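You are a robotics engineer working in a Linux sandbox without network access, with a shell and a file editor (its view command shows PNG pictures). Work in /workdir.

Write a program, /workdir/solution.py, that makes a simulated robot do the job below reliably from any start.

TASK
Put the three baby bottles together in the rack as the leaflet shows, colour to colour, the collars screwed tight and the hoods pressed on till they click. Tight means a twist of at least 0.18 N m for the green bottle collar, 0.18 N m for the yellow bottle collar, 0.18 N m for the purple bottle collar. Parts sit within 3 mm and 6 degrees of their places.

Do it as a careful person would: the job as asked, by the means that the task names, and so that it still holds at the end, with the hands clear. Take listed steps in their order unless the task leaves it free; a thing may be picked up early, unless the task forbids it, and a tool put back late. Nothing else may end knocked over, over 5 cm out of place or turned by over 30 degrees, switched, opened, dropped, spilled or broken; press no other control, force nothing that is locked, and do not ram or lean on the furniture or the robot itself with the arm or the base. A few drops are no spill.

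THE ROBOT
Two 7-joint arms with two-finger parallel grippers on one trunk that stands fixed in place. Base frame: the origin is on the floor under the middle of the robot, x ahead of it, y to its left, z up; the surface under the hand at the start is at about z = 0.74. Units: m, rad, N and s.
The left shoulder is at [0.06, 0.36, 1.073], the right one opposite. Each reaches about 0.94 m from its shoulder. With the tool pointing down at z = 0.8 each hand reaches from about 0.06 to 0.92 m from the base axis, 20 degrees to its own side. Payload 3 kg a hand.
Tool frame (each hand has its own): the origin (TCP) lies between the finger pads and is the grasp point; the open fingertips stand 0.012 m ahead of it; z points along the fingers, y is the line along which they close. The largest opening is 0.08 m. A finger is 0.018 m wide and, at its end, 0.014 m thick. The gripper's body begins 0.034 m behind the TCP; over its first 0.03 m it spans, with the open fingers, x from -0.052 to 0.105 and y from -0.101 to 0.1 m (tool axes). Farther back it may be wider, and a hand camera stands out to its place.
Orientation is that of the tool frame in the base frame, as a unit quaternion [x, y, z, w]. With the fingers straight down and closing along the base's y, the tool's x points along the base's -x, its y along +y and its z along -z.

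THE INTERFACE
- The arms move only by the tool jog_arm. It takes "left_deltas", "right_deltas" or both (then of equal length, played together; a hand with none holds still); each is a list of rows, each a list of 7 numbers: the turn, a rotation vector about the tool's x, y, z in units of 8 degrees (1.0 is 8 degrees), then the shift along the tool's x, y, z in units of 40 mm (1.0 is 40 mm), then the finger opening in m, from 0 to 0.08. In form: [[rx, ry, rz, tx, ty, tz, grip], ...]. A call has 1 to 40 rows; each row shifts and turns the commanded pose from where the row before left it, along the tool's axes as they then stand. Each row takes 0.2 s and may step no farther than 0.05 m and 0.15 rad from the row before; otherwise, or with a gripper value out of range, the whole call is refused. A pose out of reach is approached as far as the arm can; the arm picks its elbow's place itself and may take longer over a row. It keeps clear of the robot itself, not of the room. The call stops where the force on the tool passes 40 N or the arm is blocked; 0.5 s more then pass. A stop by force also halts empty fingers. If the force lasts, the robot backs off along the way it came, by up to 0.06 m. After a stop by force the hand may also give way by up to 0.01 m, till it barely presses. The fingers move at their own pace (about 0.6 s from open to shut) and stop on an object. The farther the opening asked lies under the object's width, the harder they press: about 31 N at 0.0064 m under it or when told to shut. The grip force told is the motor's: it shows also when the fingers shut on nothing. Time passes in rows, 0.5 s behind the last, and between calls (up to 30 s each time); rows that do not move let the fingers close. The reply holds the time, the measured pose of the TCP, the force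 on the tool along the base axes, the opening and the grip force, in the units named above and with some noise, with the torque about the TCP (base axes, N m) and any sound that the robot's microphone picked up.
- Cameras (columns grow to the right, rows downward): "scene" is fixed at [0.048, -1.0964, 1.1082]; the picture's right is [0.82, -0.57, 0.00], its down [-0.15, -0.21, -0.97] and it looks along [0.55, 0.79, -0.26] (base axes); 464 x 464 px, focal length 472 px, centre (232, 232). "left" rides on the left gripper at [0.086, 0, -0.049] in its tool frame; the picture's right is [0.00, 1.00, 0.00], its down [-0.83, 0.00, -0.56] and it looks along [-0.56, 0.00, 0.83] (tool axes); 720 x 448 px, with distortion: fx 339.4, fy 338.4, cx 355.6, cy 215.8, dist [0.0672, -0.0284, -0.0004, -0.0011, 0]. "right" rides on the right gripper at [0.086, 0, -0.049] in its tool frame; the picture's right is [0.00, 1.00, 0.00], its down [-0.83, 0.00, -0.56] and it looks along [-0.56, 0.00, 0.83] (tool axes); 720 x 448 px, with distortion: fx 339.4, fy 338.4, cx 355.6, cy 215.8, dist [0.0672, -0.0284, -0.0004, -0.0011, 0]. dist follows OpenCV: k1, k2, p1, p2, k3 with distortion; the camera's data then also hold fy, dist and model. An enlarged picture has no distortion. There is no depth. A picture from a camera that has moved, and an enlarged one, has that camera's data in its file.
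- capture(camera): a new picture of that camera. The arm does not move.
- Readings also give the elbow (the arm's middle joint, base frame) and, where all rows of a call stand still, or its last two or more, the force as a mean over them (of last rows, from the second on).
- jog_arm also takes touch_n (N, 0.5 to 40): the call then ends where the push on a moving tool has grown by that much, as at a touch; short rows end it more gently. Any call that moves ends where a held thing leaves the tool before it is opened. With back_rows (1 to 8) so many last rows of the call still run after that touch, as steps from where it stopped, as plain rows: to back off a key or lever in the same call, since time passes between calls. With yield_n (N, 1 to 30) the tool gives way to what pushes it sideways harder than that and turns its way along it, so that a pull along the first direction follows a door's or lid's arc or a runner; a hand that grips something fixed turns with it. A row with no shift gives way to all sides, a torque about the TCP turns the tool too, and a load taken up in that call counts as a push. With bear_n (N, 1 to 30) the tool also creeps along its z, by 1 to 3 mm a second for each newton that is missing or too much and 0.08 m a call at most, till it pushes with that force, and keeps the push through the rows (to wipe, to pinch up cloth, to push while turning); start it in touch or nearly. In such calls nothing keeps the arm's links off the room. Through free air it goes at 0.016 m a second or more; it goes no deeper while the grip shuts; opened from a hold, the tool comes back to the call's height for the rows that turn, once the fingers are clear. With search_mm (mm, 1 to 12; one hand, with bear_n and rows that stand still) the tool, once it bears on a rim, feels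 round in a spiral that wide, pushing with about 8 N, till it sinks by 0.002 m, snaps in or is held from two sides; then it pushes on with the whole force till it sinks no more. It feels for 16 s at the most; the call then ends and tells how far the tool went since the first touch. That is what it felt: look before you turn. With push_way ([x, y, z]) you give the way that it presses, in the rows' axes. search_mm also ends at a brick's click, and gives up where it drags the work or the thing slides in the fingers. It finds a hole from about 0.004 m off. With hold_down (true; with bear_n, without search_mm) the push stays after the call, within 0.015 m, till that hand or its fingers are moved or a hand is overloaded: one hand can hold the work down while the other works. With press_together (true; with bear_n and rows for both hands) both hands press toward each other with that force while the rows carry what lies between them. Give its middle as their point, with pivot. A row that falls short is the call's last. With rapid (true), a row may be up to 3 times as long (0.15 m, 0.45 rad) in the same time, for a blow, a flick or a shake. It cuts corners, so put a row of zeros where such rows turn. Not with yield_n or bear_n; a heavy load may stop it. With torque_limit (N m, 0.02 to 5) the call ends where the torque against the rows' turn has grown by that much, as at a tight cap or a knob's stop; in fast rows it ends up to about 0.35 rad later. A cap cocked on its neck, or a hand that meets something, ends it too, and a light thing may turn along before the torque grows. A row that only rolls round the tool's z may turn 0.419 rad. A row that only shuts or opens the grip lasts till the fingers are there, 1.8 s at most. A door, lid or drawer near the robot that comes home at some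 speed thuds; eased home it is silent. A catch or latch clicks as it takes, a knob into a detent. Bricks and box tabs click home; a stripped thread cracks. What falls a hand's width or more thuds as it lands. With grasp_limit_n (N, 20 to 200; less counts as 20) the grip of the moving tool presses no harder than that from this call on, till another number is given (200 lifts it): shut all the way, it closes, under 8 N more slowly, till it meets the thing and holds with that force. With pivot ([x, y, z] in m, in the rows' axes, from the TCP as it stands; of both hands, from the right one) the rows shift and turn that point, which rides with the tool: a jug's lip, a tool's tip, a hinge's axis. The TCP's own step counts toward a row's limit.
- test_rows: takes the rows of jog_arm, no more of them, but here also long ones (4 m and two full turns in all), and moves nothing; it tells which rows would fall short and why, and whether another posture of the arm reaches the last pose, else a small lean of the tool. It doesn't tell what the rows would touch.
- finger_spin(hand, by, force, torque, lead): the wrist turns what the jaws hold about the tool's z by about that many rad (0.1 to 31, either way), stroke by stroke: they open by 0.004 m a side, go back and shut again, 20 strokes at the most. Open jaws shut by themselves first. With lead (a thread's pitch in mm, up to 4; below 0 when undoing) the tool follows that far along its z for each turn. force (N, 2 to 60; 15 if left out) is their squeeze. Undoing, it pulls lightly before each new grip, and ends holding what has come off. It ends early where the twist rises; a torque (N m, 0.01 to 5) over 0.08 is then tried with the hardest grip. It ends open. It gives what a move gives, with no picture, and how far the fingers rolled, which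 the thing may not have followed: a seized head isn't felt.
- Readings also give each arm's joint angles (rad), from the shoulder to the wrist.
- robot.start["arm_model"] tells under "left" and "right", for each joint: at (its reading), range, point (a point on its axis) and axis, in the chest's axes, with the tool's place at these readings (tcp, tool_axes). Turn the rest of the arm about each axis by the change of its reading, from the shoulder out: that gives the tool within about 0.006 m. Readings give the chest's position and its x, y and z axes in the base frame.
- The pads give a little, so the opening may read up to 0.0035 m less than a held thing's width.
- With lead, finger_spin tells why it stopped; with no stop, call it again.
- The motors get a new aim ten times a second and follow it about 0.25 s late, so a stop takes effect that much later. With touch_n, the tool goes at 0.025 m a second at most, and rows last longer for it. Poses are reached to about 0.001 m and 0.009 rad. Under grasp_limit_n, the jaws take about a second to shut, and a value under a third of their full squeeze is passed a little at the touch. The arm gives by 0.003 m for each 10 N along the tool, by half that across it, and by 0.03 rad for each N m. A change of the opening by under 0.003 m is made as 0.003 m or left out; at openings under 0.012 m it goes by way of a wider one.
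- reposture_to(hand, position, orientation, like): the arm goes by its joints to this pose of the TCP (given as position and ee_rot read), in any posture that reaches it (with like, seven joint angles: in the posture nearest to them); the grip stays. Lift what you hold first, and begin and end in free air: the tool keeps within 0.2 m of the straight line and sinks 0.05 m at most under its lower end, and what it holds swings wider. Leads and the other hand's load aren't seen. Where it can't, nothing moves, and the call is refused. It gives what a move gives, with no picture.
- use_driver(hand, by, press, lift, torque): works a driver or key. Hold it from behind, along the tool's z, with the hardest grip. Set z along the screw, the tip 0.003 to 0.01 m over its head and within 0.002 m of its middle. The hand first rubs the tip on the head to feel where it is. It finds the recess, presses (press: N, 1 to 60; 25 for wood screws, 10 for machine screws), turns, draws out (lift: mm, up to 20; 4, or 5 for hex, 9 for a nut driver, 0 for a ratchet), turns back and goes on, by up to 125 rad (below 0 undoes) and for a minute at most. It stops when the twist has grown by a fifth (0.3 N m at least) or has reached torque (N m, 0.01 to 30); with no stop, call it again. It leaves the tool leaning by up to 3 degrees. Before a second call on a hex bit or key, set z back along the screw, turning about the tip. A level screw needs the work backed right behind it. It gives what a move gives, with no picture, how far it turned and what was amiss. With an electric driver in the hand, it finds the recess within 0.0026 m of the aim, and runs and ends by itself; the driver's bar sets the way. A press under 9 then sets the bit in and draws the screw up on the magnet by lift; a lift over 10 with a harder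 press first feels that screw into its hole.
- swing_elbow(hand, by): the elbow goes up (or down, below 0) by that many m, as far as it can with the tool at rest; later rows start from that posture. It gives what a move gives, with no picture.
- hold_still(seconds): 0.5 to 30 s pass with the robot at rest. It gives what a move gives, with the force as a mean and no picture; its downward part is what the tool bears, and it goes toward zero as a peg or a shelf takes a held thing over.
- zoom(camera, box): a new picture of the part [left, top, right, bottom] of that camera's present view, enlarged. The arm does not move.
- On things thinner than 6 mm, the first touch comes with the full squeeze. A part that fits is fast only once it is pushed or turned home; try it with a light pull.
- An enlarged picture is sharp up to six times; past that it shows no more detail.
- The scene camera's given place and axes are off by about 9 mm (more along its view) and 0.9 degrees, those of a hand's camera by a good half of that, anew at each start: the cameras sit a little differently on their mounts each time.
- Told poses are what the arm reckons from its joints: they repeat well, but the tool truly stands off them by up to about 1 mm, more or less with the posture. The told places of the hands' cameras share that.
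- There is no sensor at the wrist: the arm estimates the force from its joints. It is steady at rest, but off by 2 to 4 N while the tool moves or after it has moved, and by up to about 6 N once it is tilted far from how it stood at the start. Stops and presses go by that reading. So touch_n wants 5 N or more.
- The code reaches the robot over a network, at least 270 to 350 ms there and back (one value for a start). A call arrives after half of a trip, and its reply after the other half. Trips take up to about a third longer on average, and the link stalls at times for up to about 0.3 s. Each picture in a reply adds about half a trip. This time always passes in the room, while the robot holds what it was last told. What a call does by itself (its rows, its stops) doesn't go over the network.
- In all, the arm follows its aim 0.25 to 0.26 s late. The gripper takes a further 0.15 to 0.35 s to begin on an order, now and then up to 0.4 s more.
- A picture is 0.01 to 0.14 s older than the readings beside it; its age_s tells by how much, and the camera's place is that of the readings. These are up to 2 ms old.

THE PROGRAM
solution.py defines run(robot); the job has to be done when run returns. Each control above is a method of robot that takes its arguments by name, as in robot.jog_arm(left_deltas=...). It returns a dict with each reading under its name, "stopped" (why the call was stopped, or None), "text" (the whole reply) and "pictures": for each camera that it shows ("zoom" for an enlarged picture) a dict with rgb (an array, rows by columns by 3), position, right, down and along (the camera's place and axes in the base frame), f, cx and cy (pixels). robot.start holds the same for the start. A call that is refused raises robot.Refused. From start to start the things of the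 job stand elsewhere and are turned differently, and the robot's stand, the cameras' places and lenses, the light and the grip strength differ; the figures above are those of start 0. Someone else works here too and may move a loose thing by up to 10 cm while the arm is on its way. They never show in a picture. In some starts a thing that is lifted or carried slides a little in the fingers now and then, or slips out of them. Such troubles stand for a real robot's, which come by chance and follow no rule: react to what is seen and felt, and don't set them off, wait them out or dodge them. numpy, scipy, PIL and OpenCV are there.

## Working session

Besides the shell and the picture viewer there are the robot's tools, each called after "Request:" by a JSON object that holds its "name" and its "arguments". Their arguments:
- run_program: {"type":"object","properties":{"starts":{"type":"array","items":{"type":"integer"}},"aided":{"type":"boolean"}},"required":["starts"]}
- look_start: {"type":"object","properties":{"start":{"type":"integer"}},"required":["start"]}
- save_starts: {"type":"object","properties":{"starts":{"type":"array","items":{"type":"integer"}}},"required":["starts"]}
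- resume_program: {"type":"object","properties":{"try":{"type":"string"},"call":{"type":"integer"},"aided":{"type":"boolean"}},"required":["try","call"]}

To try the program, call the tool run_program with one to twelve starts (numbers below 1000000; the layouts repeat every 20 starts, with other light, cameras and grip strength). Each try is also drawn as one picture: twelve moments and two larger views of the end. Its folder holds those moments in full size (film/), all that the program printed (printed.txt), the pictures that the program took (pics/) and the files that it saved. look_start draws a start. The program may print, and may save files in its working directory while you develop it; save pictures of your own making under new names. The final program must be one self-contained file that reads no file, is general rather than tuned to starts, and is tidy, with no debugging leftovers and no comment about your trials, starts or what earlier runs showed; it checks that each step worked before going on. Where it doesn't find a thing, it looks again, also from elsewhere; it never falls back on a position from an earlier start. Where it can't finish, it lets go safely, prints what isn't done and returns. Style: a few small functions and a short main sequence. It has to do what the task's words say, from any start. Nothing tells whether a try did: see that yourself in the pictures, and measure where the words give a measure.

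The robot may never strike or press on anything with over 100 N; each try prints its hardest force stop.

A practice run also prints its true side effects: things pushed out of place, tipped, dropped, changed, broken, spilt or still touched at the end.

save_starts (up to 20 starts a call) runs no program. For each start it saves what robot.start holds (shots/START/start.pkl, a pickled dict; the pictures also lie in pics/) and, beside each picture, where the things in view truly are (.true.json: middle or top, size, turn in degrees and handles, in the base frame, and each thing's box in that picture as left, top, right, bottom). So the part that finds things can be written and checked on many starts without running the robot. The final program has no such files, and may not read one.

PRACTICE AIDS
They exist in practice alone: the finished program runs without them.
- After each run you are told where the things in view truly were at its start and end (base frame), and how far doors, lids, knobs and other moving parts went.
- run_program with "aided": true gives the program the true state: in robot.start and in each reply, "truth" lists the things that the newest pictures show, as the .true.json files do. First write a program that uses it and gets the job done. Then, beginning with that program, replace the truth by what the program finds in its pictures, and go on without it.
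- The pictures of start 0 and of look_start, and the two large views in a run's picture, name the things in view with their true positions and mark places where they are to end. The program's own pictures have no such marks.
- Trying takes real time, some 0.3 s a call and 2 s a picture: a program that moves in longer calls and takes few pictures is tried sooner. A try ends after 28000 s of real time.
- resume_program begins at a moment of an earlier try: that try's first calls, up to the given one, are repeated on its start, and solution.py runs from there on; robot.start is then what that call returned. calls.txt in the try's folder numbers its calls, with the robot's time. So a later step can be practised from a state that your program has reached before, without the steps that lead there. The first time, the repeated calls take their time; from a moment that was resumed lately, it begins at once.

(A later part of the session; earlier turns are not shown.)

```bash
cd /workdir; cat src/80_steps.py src/90_main.py; cat dev/hook.py
```

```text
# ---------------------------------------------------------------- taking parts and putting them down

def can_reach(arm, stance):
    return arm.reaches(stance + UP * 2 * HOVER, stance)


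def first_in_reach(arm, options):
    return next((stance for _, stance in options[:8] if can_reach(arm, stance)), None)


def grasp_options(arm, thing, relief, to_fit):
    options = [(stance, cost) for stance, cost, ready in grasps(thing) if ready or not to_fit]
    return ranked(arm, options, relief, HANDLING[thing.kind].opening * MM)


def follow(thing, view):
    """Refine the place of a resting part; tells whether it is still about there."""
    seen = Thing(thing.kind, thing.colour, thing.pose)
    fit([view], {seen: on_table(seen)}, (14, 8, 4, 2))
    LOG("follow", seen, view)
    if agreement(seen, [view]) < 0.45 or np.linalg.norm(seen.middle() - thing.middle()) > 0.012:
        return False
    thing.pose = seen.pose
    return True


def sight_load(arm, grip):
    """The held part's pose in the tool frame as the camera makes it look, and how well the picture bears it out."""
    view, tool, soft = arm.look(), arm.tool(), HANDLING[arm.load.kind].soft * MM
    squash = np.diag([1, min(1, arm.read("gripper_width") / soft) if soft else 1, 1, 1])
    spread = np.array([2 * MM, 0.5 * MM, 3 * MM, 0.5 * DEG, 3 * DEG, (arm.load.kind == "ring") * DEG])
    seen = Thing(arm.load.kind, arm.load.colour, tool @ squash @ grip)
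    fit([view], {seen: (tool, spread)}, (20, 12, 6, 3, 2))
    LOG("sight", seen, view, arm, tool @ squash @ grip)
    return np.linalg.inv(tool) @ seen.pose, view.support(seen)[0]


def check_grip(arm):
    """Follow any slide of the held part in the fingers since they shut."""
    grip, before, sharpness = arm.first_sight
    now, support = sight_load(arm, grip)
    slide = now @ np.linalg.inv(before)
    slide[:3, :3] = Rotation.from_matrix(slide[:3, :3]).as_matrix()
    lead = moved(grip, [0, 0, HANDLING[arm.load.kind].lead * MM])
    if support > 0.5 * sharpness and np.linalg.norm(moved(slide, lead) - lead) > 1.2 * MM:
        arm.grip = slide @ grip
    LOG("grip", arm, slide @ grip, grip, support, sharpness)
    arm.load.pose = arm.tool() @ arm.grip


def pick(bench, arm, thing, stance):
    """Look at a part from just above its grasp, take it and lift it."""
    handling, grip = HANDLING[thing.kind], np.linalg.inv(tool_pose(stance)) @ thing.pose
    arm.opening = handling.opening * MM
    bench.travel(arm, stance + UP * HOVER)
    view = arm.look()
    if not follow(thing, view):
        bench.lose(thing)
        bench.review([view])
        raise Trouble(f"the {thing} isn't where it was")
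    bench.review([view])
    stance = stance_of(thing.pose @ np.linalg.inv(grip), stance[3])
    if not bench.relief(without=thing).clearance(stance, arm.opening):
        raise Trouble(f"something is in the way of the {thing}")
    arm.move(stance + UP * (HOVER - 0.015))
    for above in (8 * MM, 0):
        if not arm.nudge(stance[:3] + [0, 0, above] - arm.read("position"), step=5 * MM, touch_n=9):
            raise Trouble(f"the hand met something over the {thing}")
    width = arm.shut(handling.closing * MM, handling.squeeze)
    if not (arm.holds() and handling.widths[0] < width < handling.widths[1]):
        raise Trouble(f"the jaws stopped at {width:.0f} mm on the {thing}")
    grip = np.linalg.inv(arm.tool()) @ thing.pose
    arm.load, arm.grip = thing, shift(y=-moved(grip, [0, 0, handling.pads * MM])[1]) @ grip
    arm.first_sight = arm.grip, *sight_load(arm, arm.grip)
    arm.nudge([0, 0, 0.025], step=0.01)
    LOG("picked", thing, arm)


def put_down_stance(kind, grip, rest, spot, yaw):
    """The stance in which a held part rests on the table at a spot."""
    tilt = min((wrapped(lean(grip) + sign * rest[1] * DEG) for sign in (-1, 1)), key=abs)
    held = Thing(kind, None, tool_pose([0, 0, 0, yaw, tilt]) @ grip)
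    return np.array([*(spot - held.middle()[:2]), TABLE - held.corners()[:, 2].min(), yaw, tilt])


def free_spots(bench, relief, arm):
    """Places on the table with room around them that this arm and the fitter reach, the best first."""
    room = cv2.distanceTransform((relief.top == 0).astype(np.uint8), cv2.DIST_L2, 5) * relief.CELL
    spots = np.array([spot for spot in product(np.arange(0.3, 0.9, 0.02), np.arange(-0.8, 0.8, 0.02))
                      if cv2.pointPolygonTest(bench.safe_area, spot, True) > -0.005])
    spans = np.array([np.linalg.norm(spots - a.shoulder[:2], axis=1) for a in (arm, bench.fitter)])
    cost = -np.minimum(room[relief.cells(spots)], 0.1) + np.sum(ramp(abs(spans - 0.52), 0.13, 0.43), axis=0) * 0.15
    cost += 0.02 * np.linalg.norm(spots - bench.rack.middle()[:2], axis=1)
    for _ in range(12):
        best = spots[cost.argmin()]
        cost[np.linalg.norm(spots - best, axis=1) < 0.05] = np.inf
        yield best


def plan_put_down(bench, arm, thing, grip, rest):
    """The spot and yaw at which to leave a part for the fitter to take it as it needs; or None."""
    if abs(put_down_stance(thing.kind, grip, rest, np.zeros(2), 0)[4]) > 58 * DEG:
        return None
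    relief, plans = Relief([other for other in bench.things() if other is not thing] + bench.finished_bottles()), []
    for count, spot in enumerate(free_spots(bench, relief, arm)):
        drops = [(put_down_stance(thing.kind, grip, rest, spot, yaw), 0) for yaw in np.arange(0, 360, 30) * DEG]
        for cost, drop in ranked(arm, drops, relief, HANDLING[thing.kind].opening * MM):
            placed = Thing(thing.kind, thing.colour, tool_pose(drop) @ grip)
            if relief.widened[3][relief.cells(placed.corners())].max() < TABLE + 5 * MM:
                plans += [(cost + then + 0.1 * count, spot, drop)
                          for then, _ in grasp_options(bench.fitter, placed, relief, True)[:1]]
                if placed.upright() and thing.kind != "ring":
                    break
        if plans and count >= 4:
            break
    plans.sort(key=lambda plan: plan[0])
    return next(((spot, drop[3]) for _, spot, drop in plans[:5] if can_reach(arm, drop)), None)


def put_down(bench, arm, rest, spot, yaw):
    thing = arm.load
    bench.travel(arm, put_down_stance(thing.kind, arm.grip, rest, spot, yaw) + UP * 0.03)
    check_grip(arm)
    drop = put_down_stance(thing.kind, arm.grip, rest, spot, yaw)
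    arm.move(drop + UP * 0.012)
    arm.nudge(drop[:3] - [0, 0, 2.5 * MM] - arm.read("position"), step=2.5 * MM, touch_n=6)
    arm.ease_off()
    thing.pose = tool_pose(drop) @ arm.grip
    arm.open(HANDLING[thing.kind].opening * MM)
    arm.nudge([0, 0, HOVER])
    LOG("passed", thing, arm)


def pass_over(bench, things):
    """Put one of some parts where the fitter can take it as it needs."""
    bench.park()
    options = sorted(((cost, arm, thing, stance) for thing in things for arm in bench.arms
                      for cost, stance in grasp_options(arm, thing, bench.relief(without=thing), False)[:8]),
                     key=lambda option: option[0])
    for rest, (_, arm, thing, stance) in product(RESTS[things[0].kind], options):
        plan = plan_put_down(bench, arm, thing, np.linalg.inv(tool_pose(stance)) @ thing.pose, rest)
        if plan and can_reach(arm, stance):
            pick(bench, arm, thing, stance)
            return put_down(bench, arm, rest, *plan)
    raise Trouble(f"there is no way to take the {things[0]}")


# ---------------------------------------------------------------- fitting parts

def fitting_stance(arm, seat, foot, yaw):
    """The stance with the held part upright over a seat, its foot so many mm above the bottle's."""
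    lead = HANDLING[arm.load.kind].lead
    return stance_with(moved(arm.grip, [0, 0, lead * MM]), moved(seat, [0, 0, (foot + lead) * MM]), yaw, lean(arm.grip))


def fitting_yaws(bench, arm):
    if arm.load.kind != "ring":
        return np.arange(0, 360, 15) * DEG
    handles = heading((tool_pose([0, 0, 0, 0, lean(arm.grip)]) @ arm.grip)[:3, 0])
    return heading(bench.rack.pose[:3, 1]) - handles + np.array([0, np.pi])


def way_to(arm, seat, foot):
    """The shift that brings the held part over a seat, its foot so many mm above the bottle's."""
    lead = HANDLING[arm.load.kind].lead
    return moved(seat, [0, 0, (foot + lead) * MM]) - moved(arm.load.pose, [0, 0, lead * MM])


def line_up(arm, seat):
    """Come down to just above where the held part meets the bottle."""
    entry = HANDLING[arm.load.kind].entry
    if arm.nudge(way_to(arm, seat, entry + 9), step=5 * MM, touch_n=9):
        for above in (6, 4):
            if np.linalg.norm(way_to(arm, seat, 0)[:2]) > 0.3 * MM:
                arm.nudge(way_to(arm, seat, entry + above), step=2 * MM)
    LOG("entry", arm.load, arm, way_to(arm, seat, entry))


def insert(arm, seat):
    """Lower the held part into its place, feeling for the way where it catches."""
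    handling = HANDLING[arm.load.kind]
    for attempt in range(4):
        if attempt > 1:
            arm.wait(2, bear_n=8, search_mm=3, push_way=[float(-c) for c in arm.tool()[2, :3]])
            arm.ease_off()
        way = way_to(arm, seat, handling.seat - 1)
        arm.nudge(way * [attempt == 0, attempt == 0, way[2] < 0], step=2.5 * MM, touch_n=8 + 2 * (attempt > 0))
        LOG("depth", arm.load, arm, way_to(arm, seat, handling.seat))
        if way_to(arm, seat, handling.seat)[2] > -(2.5 if attempt == 0 else 5) * MM:
            return
        if attempt == 2:
            arm.nudge(way_to(arm, seat, handling.entry + 4))
    arm.nudge(way_to(arm, seat, handling.entry + 15) * [0, 0, 1])
    raise Trouble(f"the {arm.load} doesn't go into its place")


def press_on(arm):
    """Press the held hood down, harder and harder, until it clicks."""
    arm.clicked = False
    arm.nudge([0, 0, -0.018], step=2 * MM, touch_n=6)
    for push in (22, 26, 30):
        if not arm.clicked:
            arm.wait(8, bear_n=push, grasp_limit_n=push)
    for _ in range(3):
        if not arm.clicked:
            arm.nudge([0, 0, -1.2 * MM])
    if not arm.clicked:
        raise Trouble(f"the {arm.load} didn't click")


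def inspect(bench, thing, colour, view):
    """Measure a part just fitted, and by it the bottle's axis; tells whether the part sits in its place."""
    seat = bench.seats[colour]
    expected = seat @ shift(z=HANDLING[thing.kind].seat * MM) @ turn(z=heading(thing.pose[:3, 0]) - heading(seat[:3, 0]))
    thing.pose = expected
    fit([view], {thing: (expected, np.array([MM, MM, 0, 0, 0, (thing.kind == "ring") * 5 * DEG]))}, (8, 4, 2))
    off, support = (thing.pose - expected)[:3, 3], view.support(thing)[0]
    LOG("inspect", thing, view, off)
    if support > 0.3 and np.linalg.norm(off) < 3 * MM:
        if thing.kind != "ring":
            bench.seats[colour] = shift(*off * 0.7) @ seat
        return True
    fit([view], {thing: (shift(*thing.middle()), np.array([4 * MM] * 3 + [6 * DEG] * 3))}, (20, 12, 6, 3))
    return False


def put_on(bench, colour):
    """Fit the part in the fitter's hand to the bottle of a colour."""
    arm, seat, stack = bench.fitter, bench.seats[colour], bench.stacks[colour]
    thing, handling = arm.load, HANDLING[arm.load.kind]
    relief = Relief([other for other in bench.things() if other not in stack + [thing]])
    options = [(fitting_stance(arm, seat, handling.seat, yaw), 0) for yaw in fitting_yaws(bench, arm)]
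    stance = first_in_reach(arm, ranked(arm, options, relief, handling.opening * MM))
    if stance is None:
        raise Trouble(f"the {thing} can't be brought to the rack in this grip")
    over = (max(part.top() for part in stack + [bench.rack]) - seat[2, 3]) / MM + 22
    over -= handling.lead if thing.kind == "ring" else 0
    bench.travel(arm, fitting_stance(arm, seat, over, stance[3]))
    check_grip(arm)
    arm.move(fitting_stance(arm, seat, over - 10, stance[3] + min(wrapped(fitting_yaws(bench, arm) - stance[3]), key=abs)))
    line_up(arm, seat)
    if thing.kind == "hood":
        press_on(arm)
    else:
        insert(arm, seat)
    arm.ease_off()
    arm.open(handling.opening * MM)
    arm.nudge([0, 0, 0.05])
    if not inspect(bench, thing, colour, arm.look()) and thing.kind != "hood":
        raise Trouble(f"the {thing} doesn't sit in its place")
    bench.loose.remove(thing)
    stack.append(thing)


# ---------------------------------------------------------------- screwing

TIGHT, TIGHT_FOOT, PITCH = 0.32, 104, 3


def grip_collar(bench, colour, turning):
    """Take the collar on a bottle by its upper step, with room in the wrist to turn it so far; tells the room."""
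    arm, collar = bench.fitter, bench.stacks[colour][-1]
    place = np.array([*bench.seats[colour][:2, 3], collar.pose[2, 3] + 26.5 * MM])
    low, high = arm.yaw_range(place)
    stance = np.array([*place, min(high, max(arm.stance()[3], low + turning)), 0])
    if np.linalg.norm(arm.stance()[:3] - place) > 0.015:
        arm.opening = 0.058
        bench.travel(arm, stance + UP * 0.045)
    else:
        arm.roll(arm.stance()[3] - stance[3])
    arm.move(stance + UP * 2 * MM)
    arm.nudge(place - arm.read("position"), step=2 * MM)
    width = arm.shut()
    if not 39 < width < 49:
        bench.loose.append(bench.stacks[colour].pop())
        raise Trouble(f"the jaws stopped at {width:.0f} mm on the {collar}")
    return arm.stance()[3] - low


def screw_tight(bench, colour):
    """Turn a collar on, pressing the bottle into the rack to hold it, until the twist is well over what is asked."""
    arm, collar = bench.fitter, bench.stacks[colour][-1]
    lowest = bench.seats[colour][2, 3] + TIGHT_FOOT * MM
    for stroke in range(8):
        push, twists = 18 if stroke < 2 else 26, []
        room = grip_collar(bench, colour, 2 * np.pi)
        arm.wait(5, bear_n=push)
        before = arm.stance()[3]
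        if not arm.roll(room - 35 * DEG, bear_n=push, torque_limit=0.3) or stroke > 2:
            arm.wait(6, bear_n=26)
            for _ in range(8):
                arm.roll(5 * DEG, bear_n=26)
                twists.append(arm.read("moment")[2])
        collar.pose[2, 3] = max(lowest, collar.pose[2, 3] - PITCH * MM * (before - arm.stance()[3]) / (2 * np.pi))
        LOG("stroke", colour, arm, before, twists, (collar.pose[2, 3] - lowest) / MM)
        arm.ease_off()
        arm.open(0.058)
        if twists and np.mean(twists[2:]) > TIGHT:
            return arm.nudge([0, 0, 0.05])
    raise Trouble(f"the {collar} doesn't get tight")


def handle_angle(bench, colour):
    """By how much the handles of a bottle are turned off the rack's length, anticlockwise."""
    arm, seat, ring = bench.fitter, bench.seats[colour], bench.stacks[colour][1]
    bench.travel(arm, np.array([*moved(seat, [0, 0, 0.2]), arm.stance()[3], 0]))
    view = arm.look()
    ring.pose = max((seat @ shift(z=HANDLING["ring"].seat * MM) @ turn(z=yaw) for yaw in np.arange(0, 180, 6) * DEG),
                    key=lambda pose: np.sum(view.edges(Thing("ring", colour, pose), 6)[3]))
    fit([view], {ring: (ring.pose, np.array([MM, MM, 0, 0, 0, 5 * DEG]))}, (8, 4, 2))
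    LOG("handles", ring, view)
    return wrapped(heading(ring.pose[:3, 0]) - heading(bench.rack.pose[:3, 1]), np.pi)


def align_handles(bench, colour):
    """Turn the whole bottle by its collar, in the tightening sense, until the handles lie along the rack."""
    arm = bench.fitter
    for _ in range(4):
        angle = handle_angle(bench, colour)
        if abs(angle) < 2.5 * DEG:
            return
        grip_collar(bench, colour, angle % np.pi)
        arm.roll(angle % np.pi - 0.5 * DEG, step=0.2)
        arm.open(0.058)
        arm.nudge([0, 0, 0.05])
    raise Trouble(f"the handles of the {colour} bottle don't lie along the rack")


# ---------------------------------------------------------------- the job

def free_hands(bench):
    """Put down whatever is still held, and lift the open hands."""
    for arm in bench.arms:
        if arm.load and not arm.holds():
            bench.lose(arm.load)
        elif arm.load:
            arm.nudge([0, 0, 0.02])
            for rest in RESTS[arm.load.kind]:
                plan = arm.load and plan_put_down(bench, arm, arm.load, arm.grip, rest)
                if plan:
                    put_down(bench, arm, rest, *plan)
        arm.ease_off()
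        if arm.opening < 0.04:
            arm.open(0.06)
        if arm.stance()[2] < HIGH - 0.15:
            arm.nudge([0, 0, 0.05])


def persist(bench, step, *arguments):
    """Repeat a step until it tells that it is done, setting things right after any trouble."""
    troubles, amiss = 0, False
    for _ in range(20):
        try:
            if amiss:
                free_hands(bench)
            amiss = False
            if step(bench, *arguments):
                return True
        except Trouble as trouble:
            print(f"Trouble: {trouble}")
            troubles, amiss = troubles + 1, True
            if troubles > 5:
                break
    free_hands(bench)
    return False


def make_room(bench):
    """Move a part away that the hand couldn't get at once the rack is full; tells whether none is left."""
    for thing in bench.loose:
        later = [part for part in bench.loose if part is not thing and ORDER.index(part.kind) >= ORDER.index(thing.kind)]
        relief = Relief(bench.fixtures + bench.finished_bottles() + later)
        margins = [relief.clearance(stance, HANDLING[thing.kind].opening * MM)
                   for arm in bench.arms for _, stance in grasp_options(arm, thing, relief, False)]
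        if thing.kind != "bottle" and max(margins, default=0) < 5 * MM:
            return pass_over(bench, [thing])
    return True


def bring(bench, kind, colour):
    """Fit a part to a bottle, or else bring it to where the fitter can take it."""
    def candidates():
        return [part for part in bench.loose if part.kind == kind and part.colour in (colour, "blue", "beige")]

    if not candidates():
        bench.search(lambda: candidates())
    if not candidates():
        raise Trouble(f"no {kind} for the {colour} bottle is to be seen")
    bench.park(but=bench.fitter)
    options = sorted(((cost, thing, stance) for thing in candidates()
                      for cost, stance in grasp_options(bench.fitter, thing, bench.relief(without=thing), True)[:6]),
                     key=lambda option: option[0])
    for _, thing, stance in options:
        if can_reach(bench.fitter, stance):
            pick(bench, bench.fitter, thing, stance)
            return put_on(bench, colour)
    pass_over(bench, candidates())


def add_part(bench, kind, colour):
    """Get on with one step of the leaflet for one bottle; tells whether it is done."""
    stack = bench.stacks[colour]
    if stack == [] or stack[-1].kind != kind:
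        bring(bench, kind, colour)
    if stack == [] or stack[-1].kind != kind:
        return False
    if kind == "collar":
        screw_tight(bench, colour)
        align_handles(bench, colour)
    return True


def run(robot):
    bench, failed = Bench(robot), {}
    LOG("start", bench)
    try:
        bench.survey()
        bench.study_rack()
        LOG("survey", bench)
        persist(bench, make_room)
        for kind, colour in product(ORDER, COLOURS):
            if colour not in failed and not persist(bench, add_part, kind, colour):
                failed[colour] = kind
        bench.park()
    except (Trouble, robot.Refused) as trouble:
        print(f"Not done: {trouble}")
    for colour, kind in failed.items():
        print(f"Not done: the {colour} bottle, from its {kind} on")


# ======== practice only ========
import pickle, time, traceback
np.set_printoptions(precision=1, suppress=True, linewidth=200)
class Spy:
    def __init__(s, robot): s.r, s.start, s.n, s.clock, s.truth, s.Refused, s.t0 = robot, robot.start, 0, 0, [], robot.Refused, time.time()
    def __getattr__(s, name):
        def call(**k):
            r = getattr(s.r, name)(**k); s.n += 1; s.clock = r.get('clock', s.clock)
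            if name == 'capture': s.truth = r.get('truth', [])
            extra = [l for l in r['text'].split('\n') if l.startswith(('heard', 'search')) or 'first touch' in l]
            if name == 'test_rows' and 'fall short' in r['text']: out('  test', r['text'][:170])
            if r['stopped'] or extra:
                h = 'left' if 'left_deltas' in k else 'right'
                out('  STOP' if r['stopped'] else '  note', str(r['stopped']).replace('the force on the tool changed by as much as was asked', 'touch').split(';')[0][:120], [e[:200] for e in extra], {a: b for a, b in k.items() if 'deltas' not in a and a != 'push_way'}, r.get(h + '_position'), r.get(h + '_ft_force'), r.get(h + '_gripper_width'))
            return r
        return call
SPY = BENCH = None; NV = 0
LOGF = open('log.txt', 'w')
def out(*a): print(f'[{SPY.n} {SPY.clock:.0f}s]', *a, file=LOGF, flush=True)
_print = print
def print(*a, **k):
    if 'file' not in k and SPY: out('PRINT', *a)
    _print(*a, **k)
def terr(t):
    c = [x for x in SPY.truth if t.kind in x['name'] and (t.kind != 'bottle' or 'baby' in x['name']) and (t.colour in x['name'] or t.kind in ('teat', 'straw'))]
    if not c: return ''
    x = min(c, key=lambda x: np.linalg.norm(t.middle() - x['centre']))
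    return f"err {(t.middle() - x['centre']) * 1000} tilt {np.degrees(np.arccos(min(1, t.pose[2, 2]))):.1f}/{x.get('tilt', 0)}" + (f" yaw {np.degrees(heading(t.pose[:3, 0])):.1f}/{x['yaw']}" if t.kind == 'ring' else '')
_look = Arm.look
def look(arm):
    v = _look(arm); v.n = SPY.n; v.truth = SPY.truth
    v.meta = dict(hand=arm.name, tool=arm.tool(), width=float(arm.read('gripper_width')), eye=arm.eye.pose, blur=arm.eye.blur, truth=SPY.truth, things=[(t.kind, t.colour, t.pose.copy()) for t in BENCH.things()],
                  load=arm.load and (arm.load.kind, arm.load.colour, arm.load.pose), seats=dict(BENCH.seats), tags=[])
    VIEWS[v.n] = v.meta
    return v
VIEWS = {}
Arm.look = look
def LOG(tag, *a):
    global BENCH
    if tag == 'start': BENCH = a[0]; return
    for v in a:
        if isinstance(v, View): v.meta['tags'].append((tag, a[0].kind, a[0].colour, a[0].pose))
    sup = lambda: 'sup %.2f seen %.2f' % a[1].support(a[0]) + f' pic {a[1].n}'
    if tag == 'survey':
        out('survey', len(BENCH.loose), BENCH.missing(), [(f.kind, f.pose[:2, 3] * 1000) for f in BENCH.fixtures], [(m.eye.pose[:3, 3] * 1000, np.degrees(Rotation.from_matrix(m.eye.pose[:3, :3]).as_rotvec()) * 10) for m in BENCH.arms], 'real %.0f' % (time.time() - SPY.t0))
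    elif tag in ('follow', 'axis', 'handles'): out(tag, a[0], a[0].middle() * 1000, sup(), terr(a[0]))
    elif tag in ('picked', 'passed'): out(tag, a[0], a[1].name, np.degrees(a[1].stance()[3:]), 'w %.1f' % (1000 * a[1].read('gripper_width')))
    elif tag == 'sight': a[1].meta['nominal'] = a[3]
    elif tag == 'grip':
        m, g1, g0 = a[:3]; T = m.tool(); t = m.load; L = [0, 0, HANDLING[t.kind].lead * MM]; d = (moved(g1, L) - moved(g0, L)) * 1000
        out(tag + (' SLID' if np.linalg.norm(d) > 1.2 else ''), t, d, 'lean %.1f' % np.degrees(lean(g1) - lean(g0)), 'sup %.2f/%.2f' % a[3:5], f'pic {SPY.n}', terr(Thing(t.kind, t.colour, T @ g1)), '| before', terr(Thing(t.kind, t.colour, T @ g0)), np.degrees(m.stance()[3:]), 'w %.1f' % (1000 * m.read('gripper_width')))
    elif tag in ('entry', 'depth'): out(tag, a[2] * 1000, 'F', a[1].read('ft_force'))
    elif tag == 'inspect': out(tag, a[0], 'off', a[2] * 1000, sup(), terr(a[0]))
    elif tag == 'stroke': out(tag, a[0], 'turned %.0f' % np.degrees(a[2] - a[1].stance()[3]), np.round(np.array(a[3]) * 100), 'left %.1f' % a[4], a[1].read('position') * 1000, a[1].read('ft_force'), 'w %.1f' % (1000 * a[1].read('gripper_width')))
    else: out(tag, *a)
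_run = run
def run(robot):
    global SPY
    SPY = Spy(robot)
    try: _run(SPY)
    except Exception: out(traceback.format_exc()); raise
    finally:
        out('end real %.0f cpu %.0f' % (time.time() - SPY.t0, time.process_time())); pickle.dump(VIEWS, open('views.pkl', 'wb'))
```

```bash
cd /workdir; cat dev/vw.py dev/dry.py dev/resume.py dev/x1.py
```

```text
import sys,time,pickle;sys.path[:0]=['/workdir/dev']
exec(open('/workdir/dev/per.py').read())
def LOG(*a): pass
exec(''.join(open(f).read() for f in sorted(glob.glob('/workdir/src/[5-9]*.py'))))
_M={}
def metas(run):
    if run not in _M: _M[run]=pickle.load(open(f'/workdir/runs/{run}/views.pkl','rb'))
    return _M[run]
def getview(run,n,eye=None):
    M=metas(run);m=M[n];fs=pics('/workdir/runs/'+run);ns=sorted(M)
    f=fs[len(fs)-len(ns)+ns.index(n)]
    p=pic(f);v=View(p,eye or Eye(m['eye'],m['blur']),m['tool'],m['width']);v.pic=p;v.meta=m;v.file=f;v.tool=m['tool'];v.n=n;v.run=run
    return v
def true_of(v,t):
    c=[x for x in v.meta['truth'] if t.kind in x['name'] and (t.kind!='bottle' or 'baby' in x['name']) and (t.colour in x['name'] or t.kind in('teat','straw'))]
    return min(c,key=lambda x:np.linalg.norm(t.middle()-x['centre'])) if c else None
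def tagged(v): return [Thing(k,c,p) for _,k,c,p in v.meta['tags']]
def allthings(v): return [Thing(*t) for t in v.meta['things']]
def crop(v,things,s=3,pad=30,**k):
    im=draw(v,things,s,**k);q=np.vstack([v.project(t.corners())[0] for t in things]);a=np.maximum(q.min(0)-pad,0);b=np.minimum(q.max(0)+pad,v.shape[::-1])
    a,b=(a*s).astype(int),(b*s).astype(int);return im[a[1]:b[1],a[0]:b[0]]
def sheet(ims,cols,cw,ch,out='/tmp/v.png',labels=None):
    rows=(len(ims)+cols-1)//cols;M=np.zeros((rows*ch,cols*cw,3),np.uint8)
    for k,i in enumerate(ims):
        if not i.size: continue
        s=min(cw/i.shape[1],ch/i.shape[0]);i=cv2.resize(i,None,fx=s,fy=s,interpolation=cv2.INTER_AREA)[:ch,:cw].copy()
        if labels: cv2.putText(i,str(labels[k]),(3,14),0,.5,(0,255,255),1)
        r,c=divmod(k,cols);M[r*ch:r*ch+i.shape[0],c*cw:c*cw+i.shape[1]]=i
    cv2.imwrite(out,M)
if sys.argv[0].endswith("vw.py"):
    run=sys.argv[1];full='-f' in sys.argv;ns=[int(a) for a in sys.argv[2:] if a[0]!='-'];ims=[]
    for n in ns:
        v=getview(run,n);T=tagged(v)
        ims.append(draw(v,(allthings(v) if '-a' in sys.argv else T),2) if full or not T else crop(v,T))
    if full: sheet(ims,1 if len(ns)==1 else 2,*((1440,896) if len(ns)==1 else (720,448)),labels=ns)
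    else: sheet(ims,min(3,len(ns)),480,480,labels=ns)
class Fake:
    def __init__(s,start): s.start=pickle.load(open(f'/workdir/shots/{start%20}/start.pkl','rb'))
    def test_rows(s,**k): return {'text':''}
def getbench(run,n=None):
    M=metas(run);m=M[n or max(M)];b=Bench(Fake(int(run.split('start')[1].split('_')[0])))
    T=[Thing(*t) for t in m['things']];b.fixtures=[t for t in T if t.kind not in MIDDLE];b.rack=b.fixtures[0];b.seats=m['seats']
    for t in T:
        if t.kind in MIDDLE: next((b.stacks[c] for c,s in b.seats.items() if np.linalg.norm((t.middle()-s[:3,3])[:2])<.01),b.loose).append(t)
    b.fitter=b.arms[1];b.safe_area=cv2.convexHull(np.float32([t.middle()[:2] for t in b.things()]))
    return b
def plan_map(b,marks=(),out='/tmp/v.png'):
    r=Relief(b.things());im=cv2.applyColorMap((np.clip((r.top-TABLE)/.13,0,1)*215+40*(r.top>0)).astype('u1'),cv2.COLORMAP_JET);im[r.top==0]=0
    for m in marks: cv2.circle(im,tuple(int(c[0]) for c in r.cells(np.array([m])))[::-1],3,(255,255,255),1)
    cv2.imwrite(out,cv2.resize(im[80:460,120:760][::-1,::-1],None,fx=2,fy=2,interpolation=cv2.INTER_NEAREST))
exec(open('/workdir/dev/vw.py').read())
def pick(bench,arm,thing,stance):
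    arm.load,arm.grip=thing,np.linalg.inv(tool_pose(stance))@thing.pose;STEPS.append(f"{arm.name[0]}:{thing.kind}{np.degrees(stance[3:]).round().astype(int).tolist()}c{bench.relief(without=thing).clearance(stance,HANDLING[thing.kind].opening*MM)*1000:.0f}")
def put_down(bench,arm,rest,spot,yaw):
    t=arm.load;t.pose=tool_pose(put_down_stance(t.kind,arm.grip,rest,spot,yaw))@arm.grip;arm.load=None;STEPS[-1]+=f"->{spot.round(2).tolist()}"
def put_on(bench,colour):
    arm=bench.fitter;t=arm.load;seat=bench.seats[colour];h=HANDLING[t.kind]
    relief=Relief([o for o in bench.things() if o not in bench.stacks[colour]+[t]])
    o=ranked(arm,[(fitting_stance(arm,seat,h.seat,y),0) for y in fitting_yaws(bench,arm)],relief,h.opening*MM)
    if not o: raise Trouble('no fit '+str(t))
    if '->' not in STEPS[-1] and t.kind!='straw' and int(STEPS[-1].split('c')[-1])>6 and relief.clearance(o[0][1],h.opening*MM)>.006: STEPS.pop()
    else: STEPS[-1]+=f"=>{np.degrees(o[0][1][3:]).round().astype(int).tolist()}c{relief.clearance(o[0][1],h.opening*MM)*1000:.0f}"
    t.pose=tool_pose(o[0][1])@arm.grip;arm.load=None;bench.loose.remove(t);bench.stacks[colour].append(t)
screw_tight=align_handles=lambda *a:None
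free_hands=lambda b:None
Bench.park=lambda *a,**k:None
def dry(b):
    global STEPS;STEPS=[];t0=time.time();persist(b,make_room);STEPS.append('|')
    for kind,colour in product(ORDER,COLOURS):
        if not persist(b,add_part,kind,colour): STEPS.append(f'FAIL {kind} {colour}');break
    print(' '.join(STEPS),'%.0fs'%(time.time()-t0))
def first_bench(run):
    M=metas(run);return getbench(run,min(n for n in M if M[n]['seats']))
if sys.argv[0].endswith('dry.py'):
    for run in sys.argv[1:]: print(run,end=' ');dry(first_bench(run))

# ======== resumed experiments ========
def rebuild(robot, run, n):
    global BENCH
    M = pickle.load(open(f'/workdir/runs/{run}/views.pkl', 'rb')); m = M[max(k for k in M if k <= n)]
    first = pickle.load(open(f'/workdir/shots/{int(run.split("start")[1].split("_")[0]) % 20}/start.pkl', 'rb'))
    robot.start = {**first, **robot.start}
    b = BENCH = Bench(robot)
    T = [Thing(*t[:3]) for t in m['things']]; b.fixtures = [t for t in T if t.kind not in MIDDLE]; b.rack = b.fixtures[0]; b.seats = dict(m['seats'])
    b.fitter = b.arms[1]
    for a in b.arms:
        last = M[max(k for k in M if k <= n and M[k]['hand'] == a.name)]; a.eye = Eye(last['eye'], last['blur']); a.opening = float(a.read('gripper_width'))
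        if last is m and m['load']:
            a.load = next(t for t in T if np.allclose(t.pose, m['load'][2])); a.grip = np.linalg.inv(m['tool']) @ a.load.pose; a.opening = HANDLING[a.load.kind].closing * MM
    for t in T:
        if t.kind in MIDDLE: next((b.stacks[c] for c, s in b.seats.items() if np.linalg.norm((t.middle() - s[:3, 3])[:2]) < .01 and t is not b.fitter.load), b.loose).append(t)
    b.safe_area = cv2.convexHull(np.float32([t[2][:2, 3] for t in M[min(k for k in M if M[k]['seats'])]['things']]))
    return b
def true(name):
    return [(x['centre'], x.get('tilt'), x['yaw']) for x in SPY.truth if name in x['name']]
def _run(robot):
    b = rebuild(robot, '026_start41', 376); arm = b.fitter; seat = b.seats['green']; yaw = arm.stance()[3]
    arm.first_sight = arm.grip, *sight_load(arm, arm.grip)
    def trial(off, mode):
        s = shift(off * MM * np.cos(yaw), off * MM * np.sin(yaw)) @ seat
        arm.move(fitting_stance(arm, s, 140, yaw)); line_up(arm, s)
        R = arm.tool()[:3, :3]; e = np.array([np.cos(yaw), np.sin(yaw), 0]); f = np.array([-np.sin(yaw), np.cos(yaw), 0]); d = np.array([0, 0, -1.0])
        way = way_to(arm, s, 114.5)
        if mode == 'plain': path = [way * k / 7 for k in range(8)]
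        elif mode[0] == 'w':
            amp, n = mode[1], mode[2]
            path = [way * k / n + (0 < k < n - 1) * amp * MM * e * (1, 1, -1, -1)[k % 4] for k in range(n + 1)]
        rows = [[0, 0, 0, *np.dot(q - p, R) / 0.04] for p, q in zip(path, path[1:])]
        ok = arm.jog(rows, touch_n=12)
        w = way_to(arm, s, 114.5) * 1000; F = arm.read('ft_force')
        arm.look(); t = true('green bottle collar'); bt = true('green banded')
        arm.ease_off(); arm.nudge(way_to(arm, s, 170) * [0, 0, 1], step=0.01)
        l0 = lean(arm.grip); check_grip(arm)
        out('TRIAL', off, mode, ok, w, F, t, bt, 'lean %.1f -> %.1f' % (np.degrees(l0), np.degrees(lean(arm.grip))))
    for mode in ('plain', ('w', 1.5, 24), ('w', 2.2, 32)):
        for off in (0, 1, -1, 1.7, -1.7, 2.5, -2.5):
            trial(off, mode)
```

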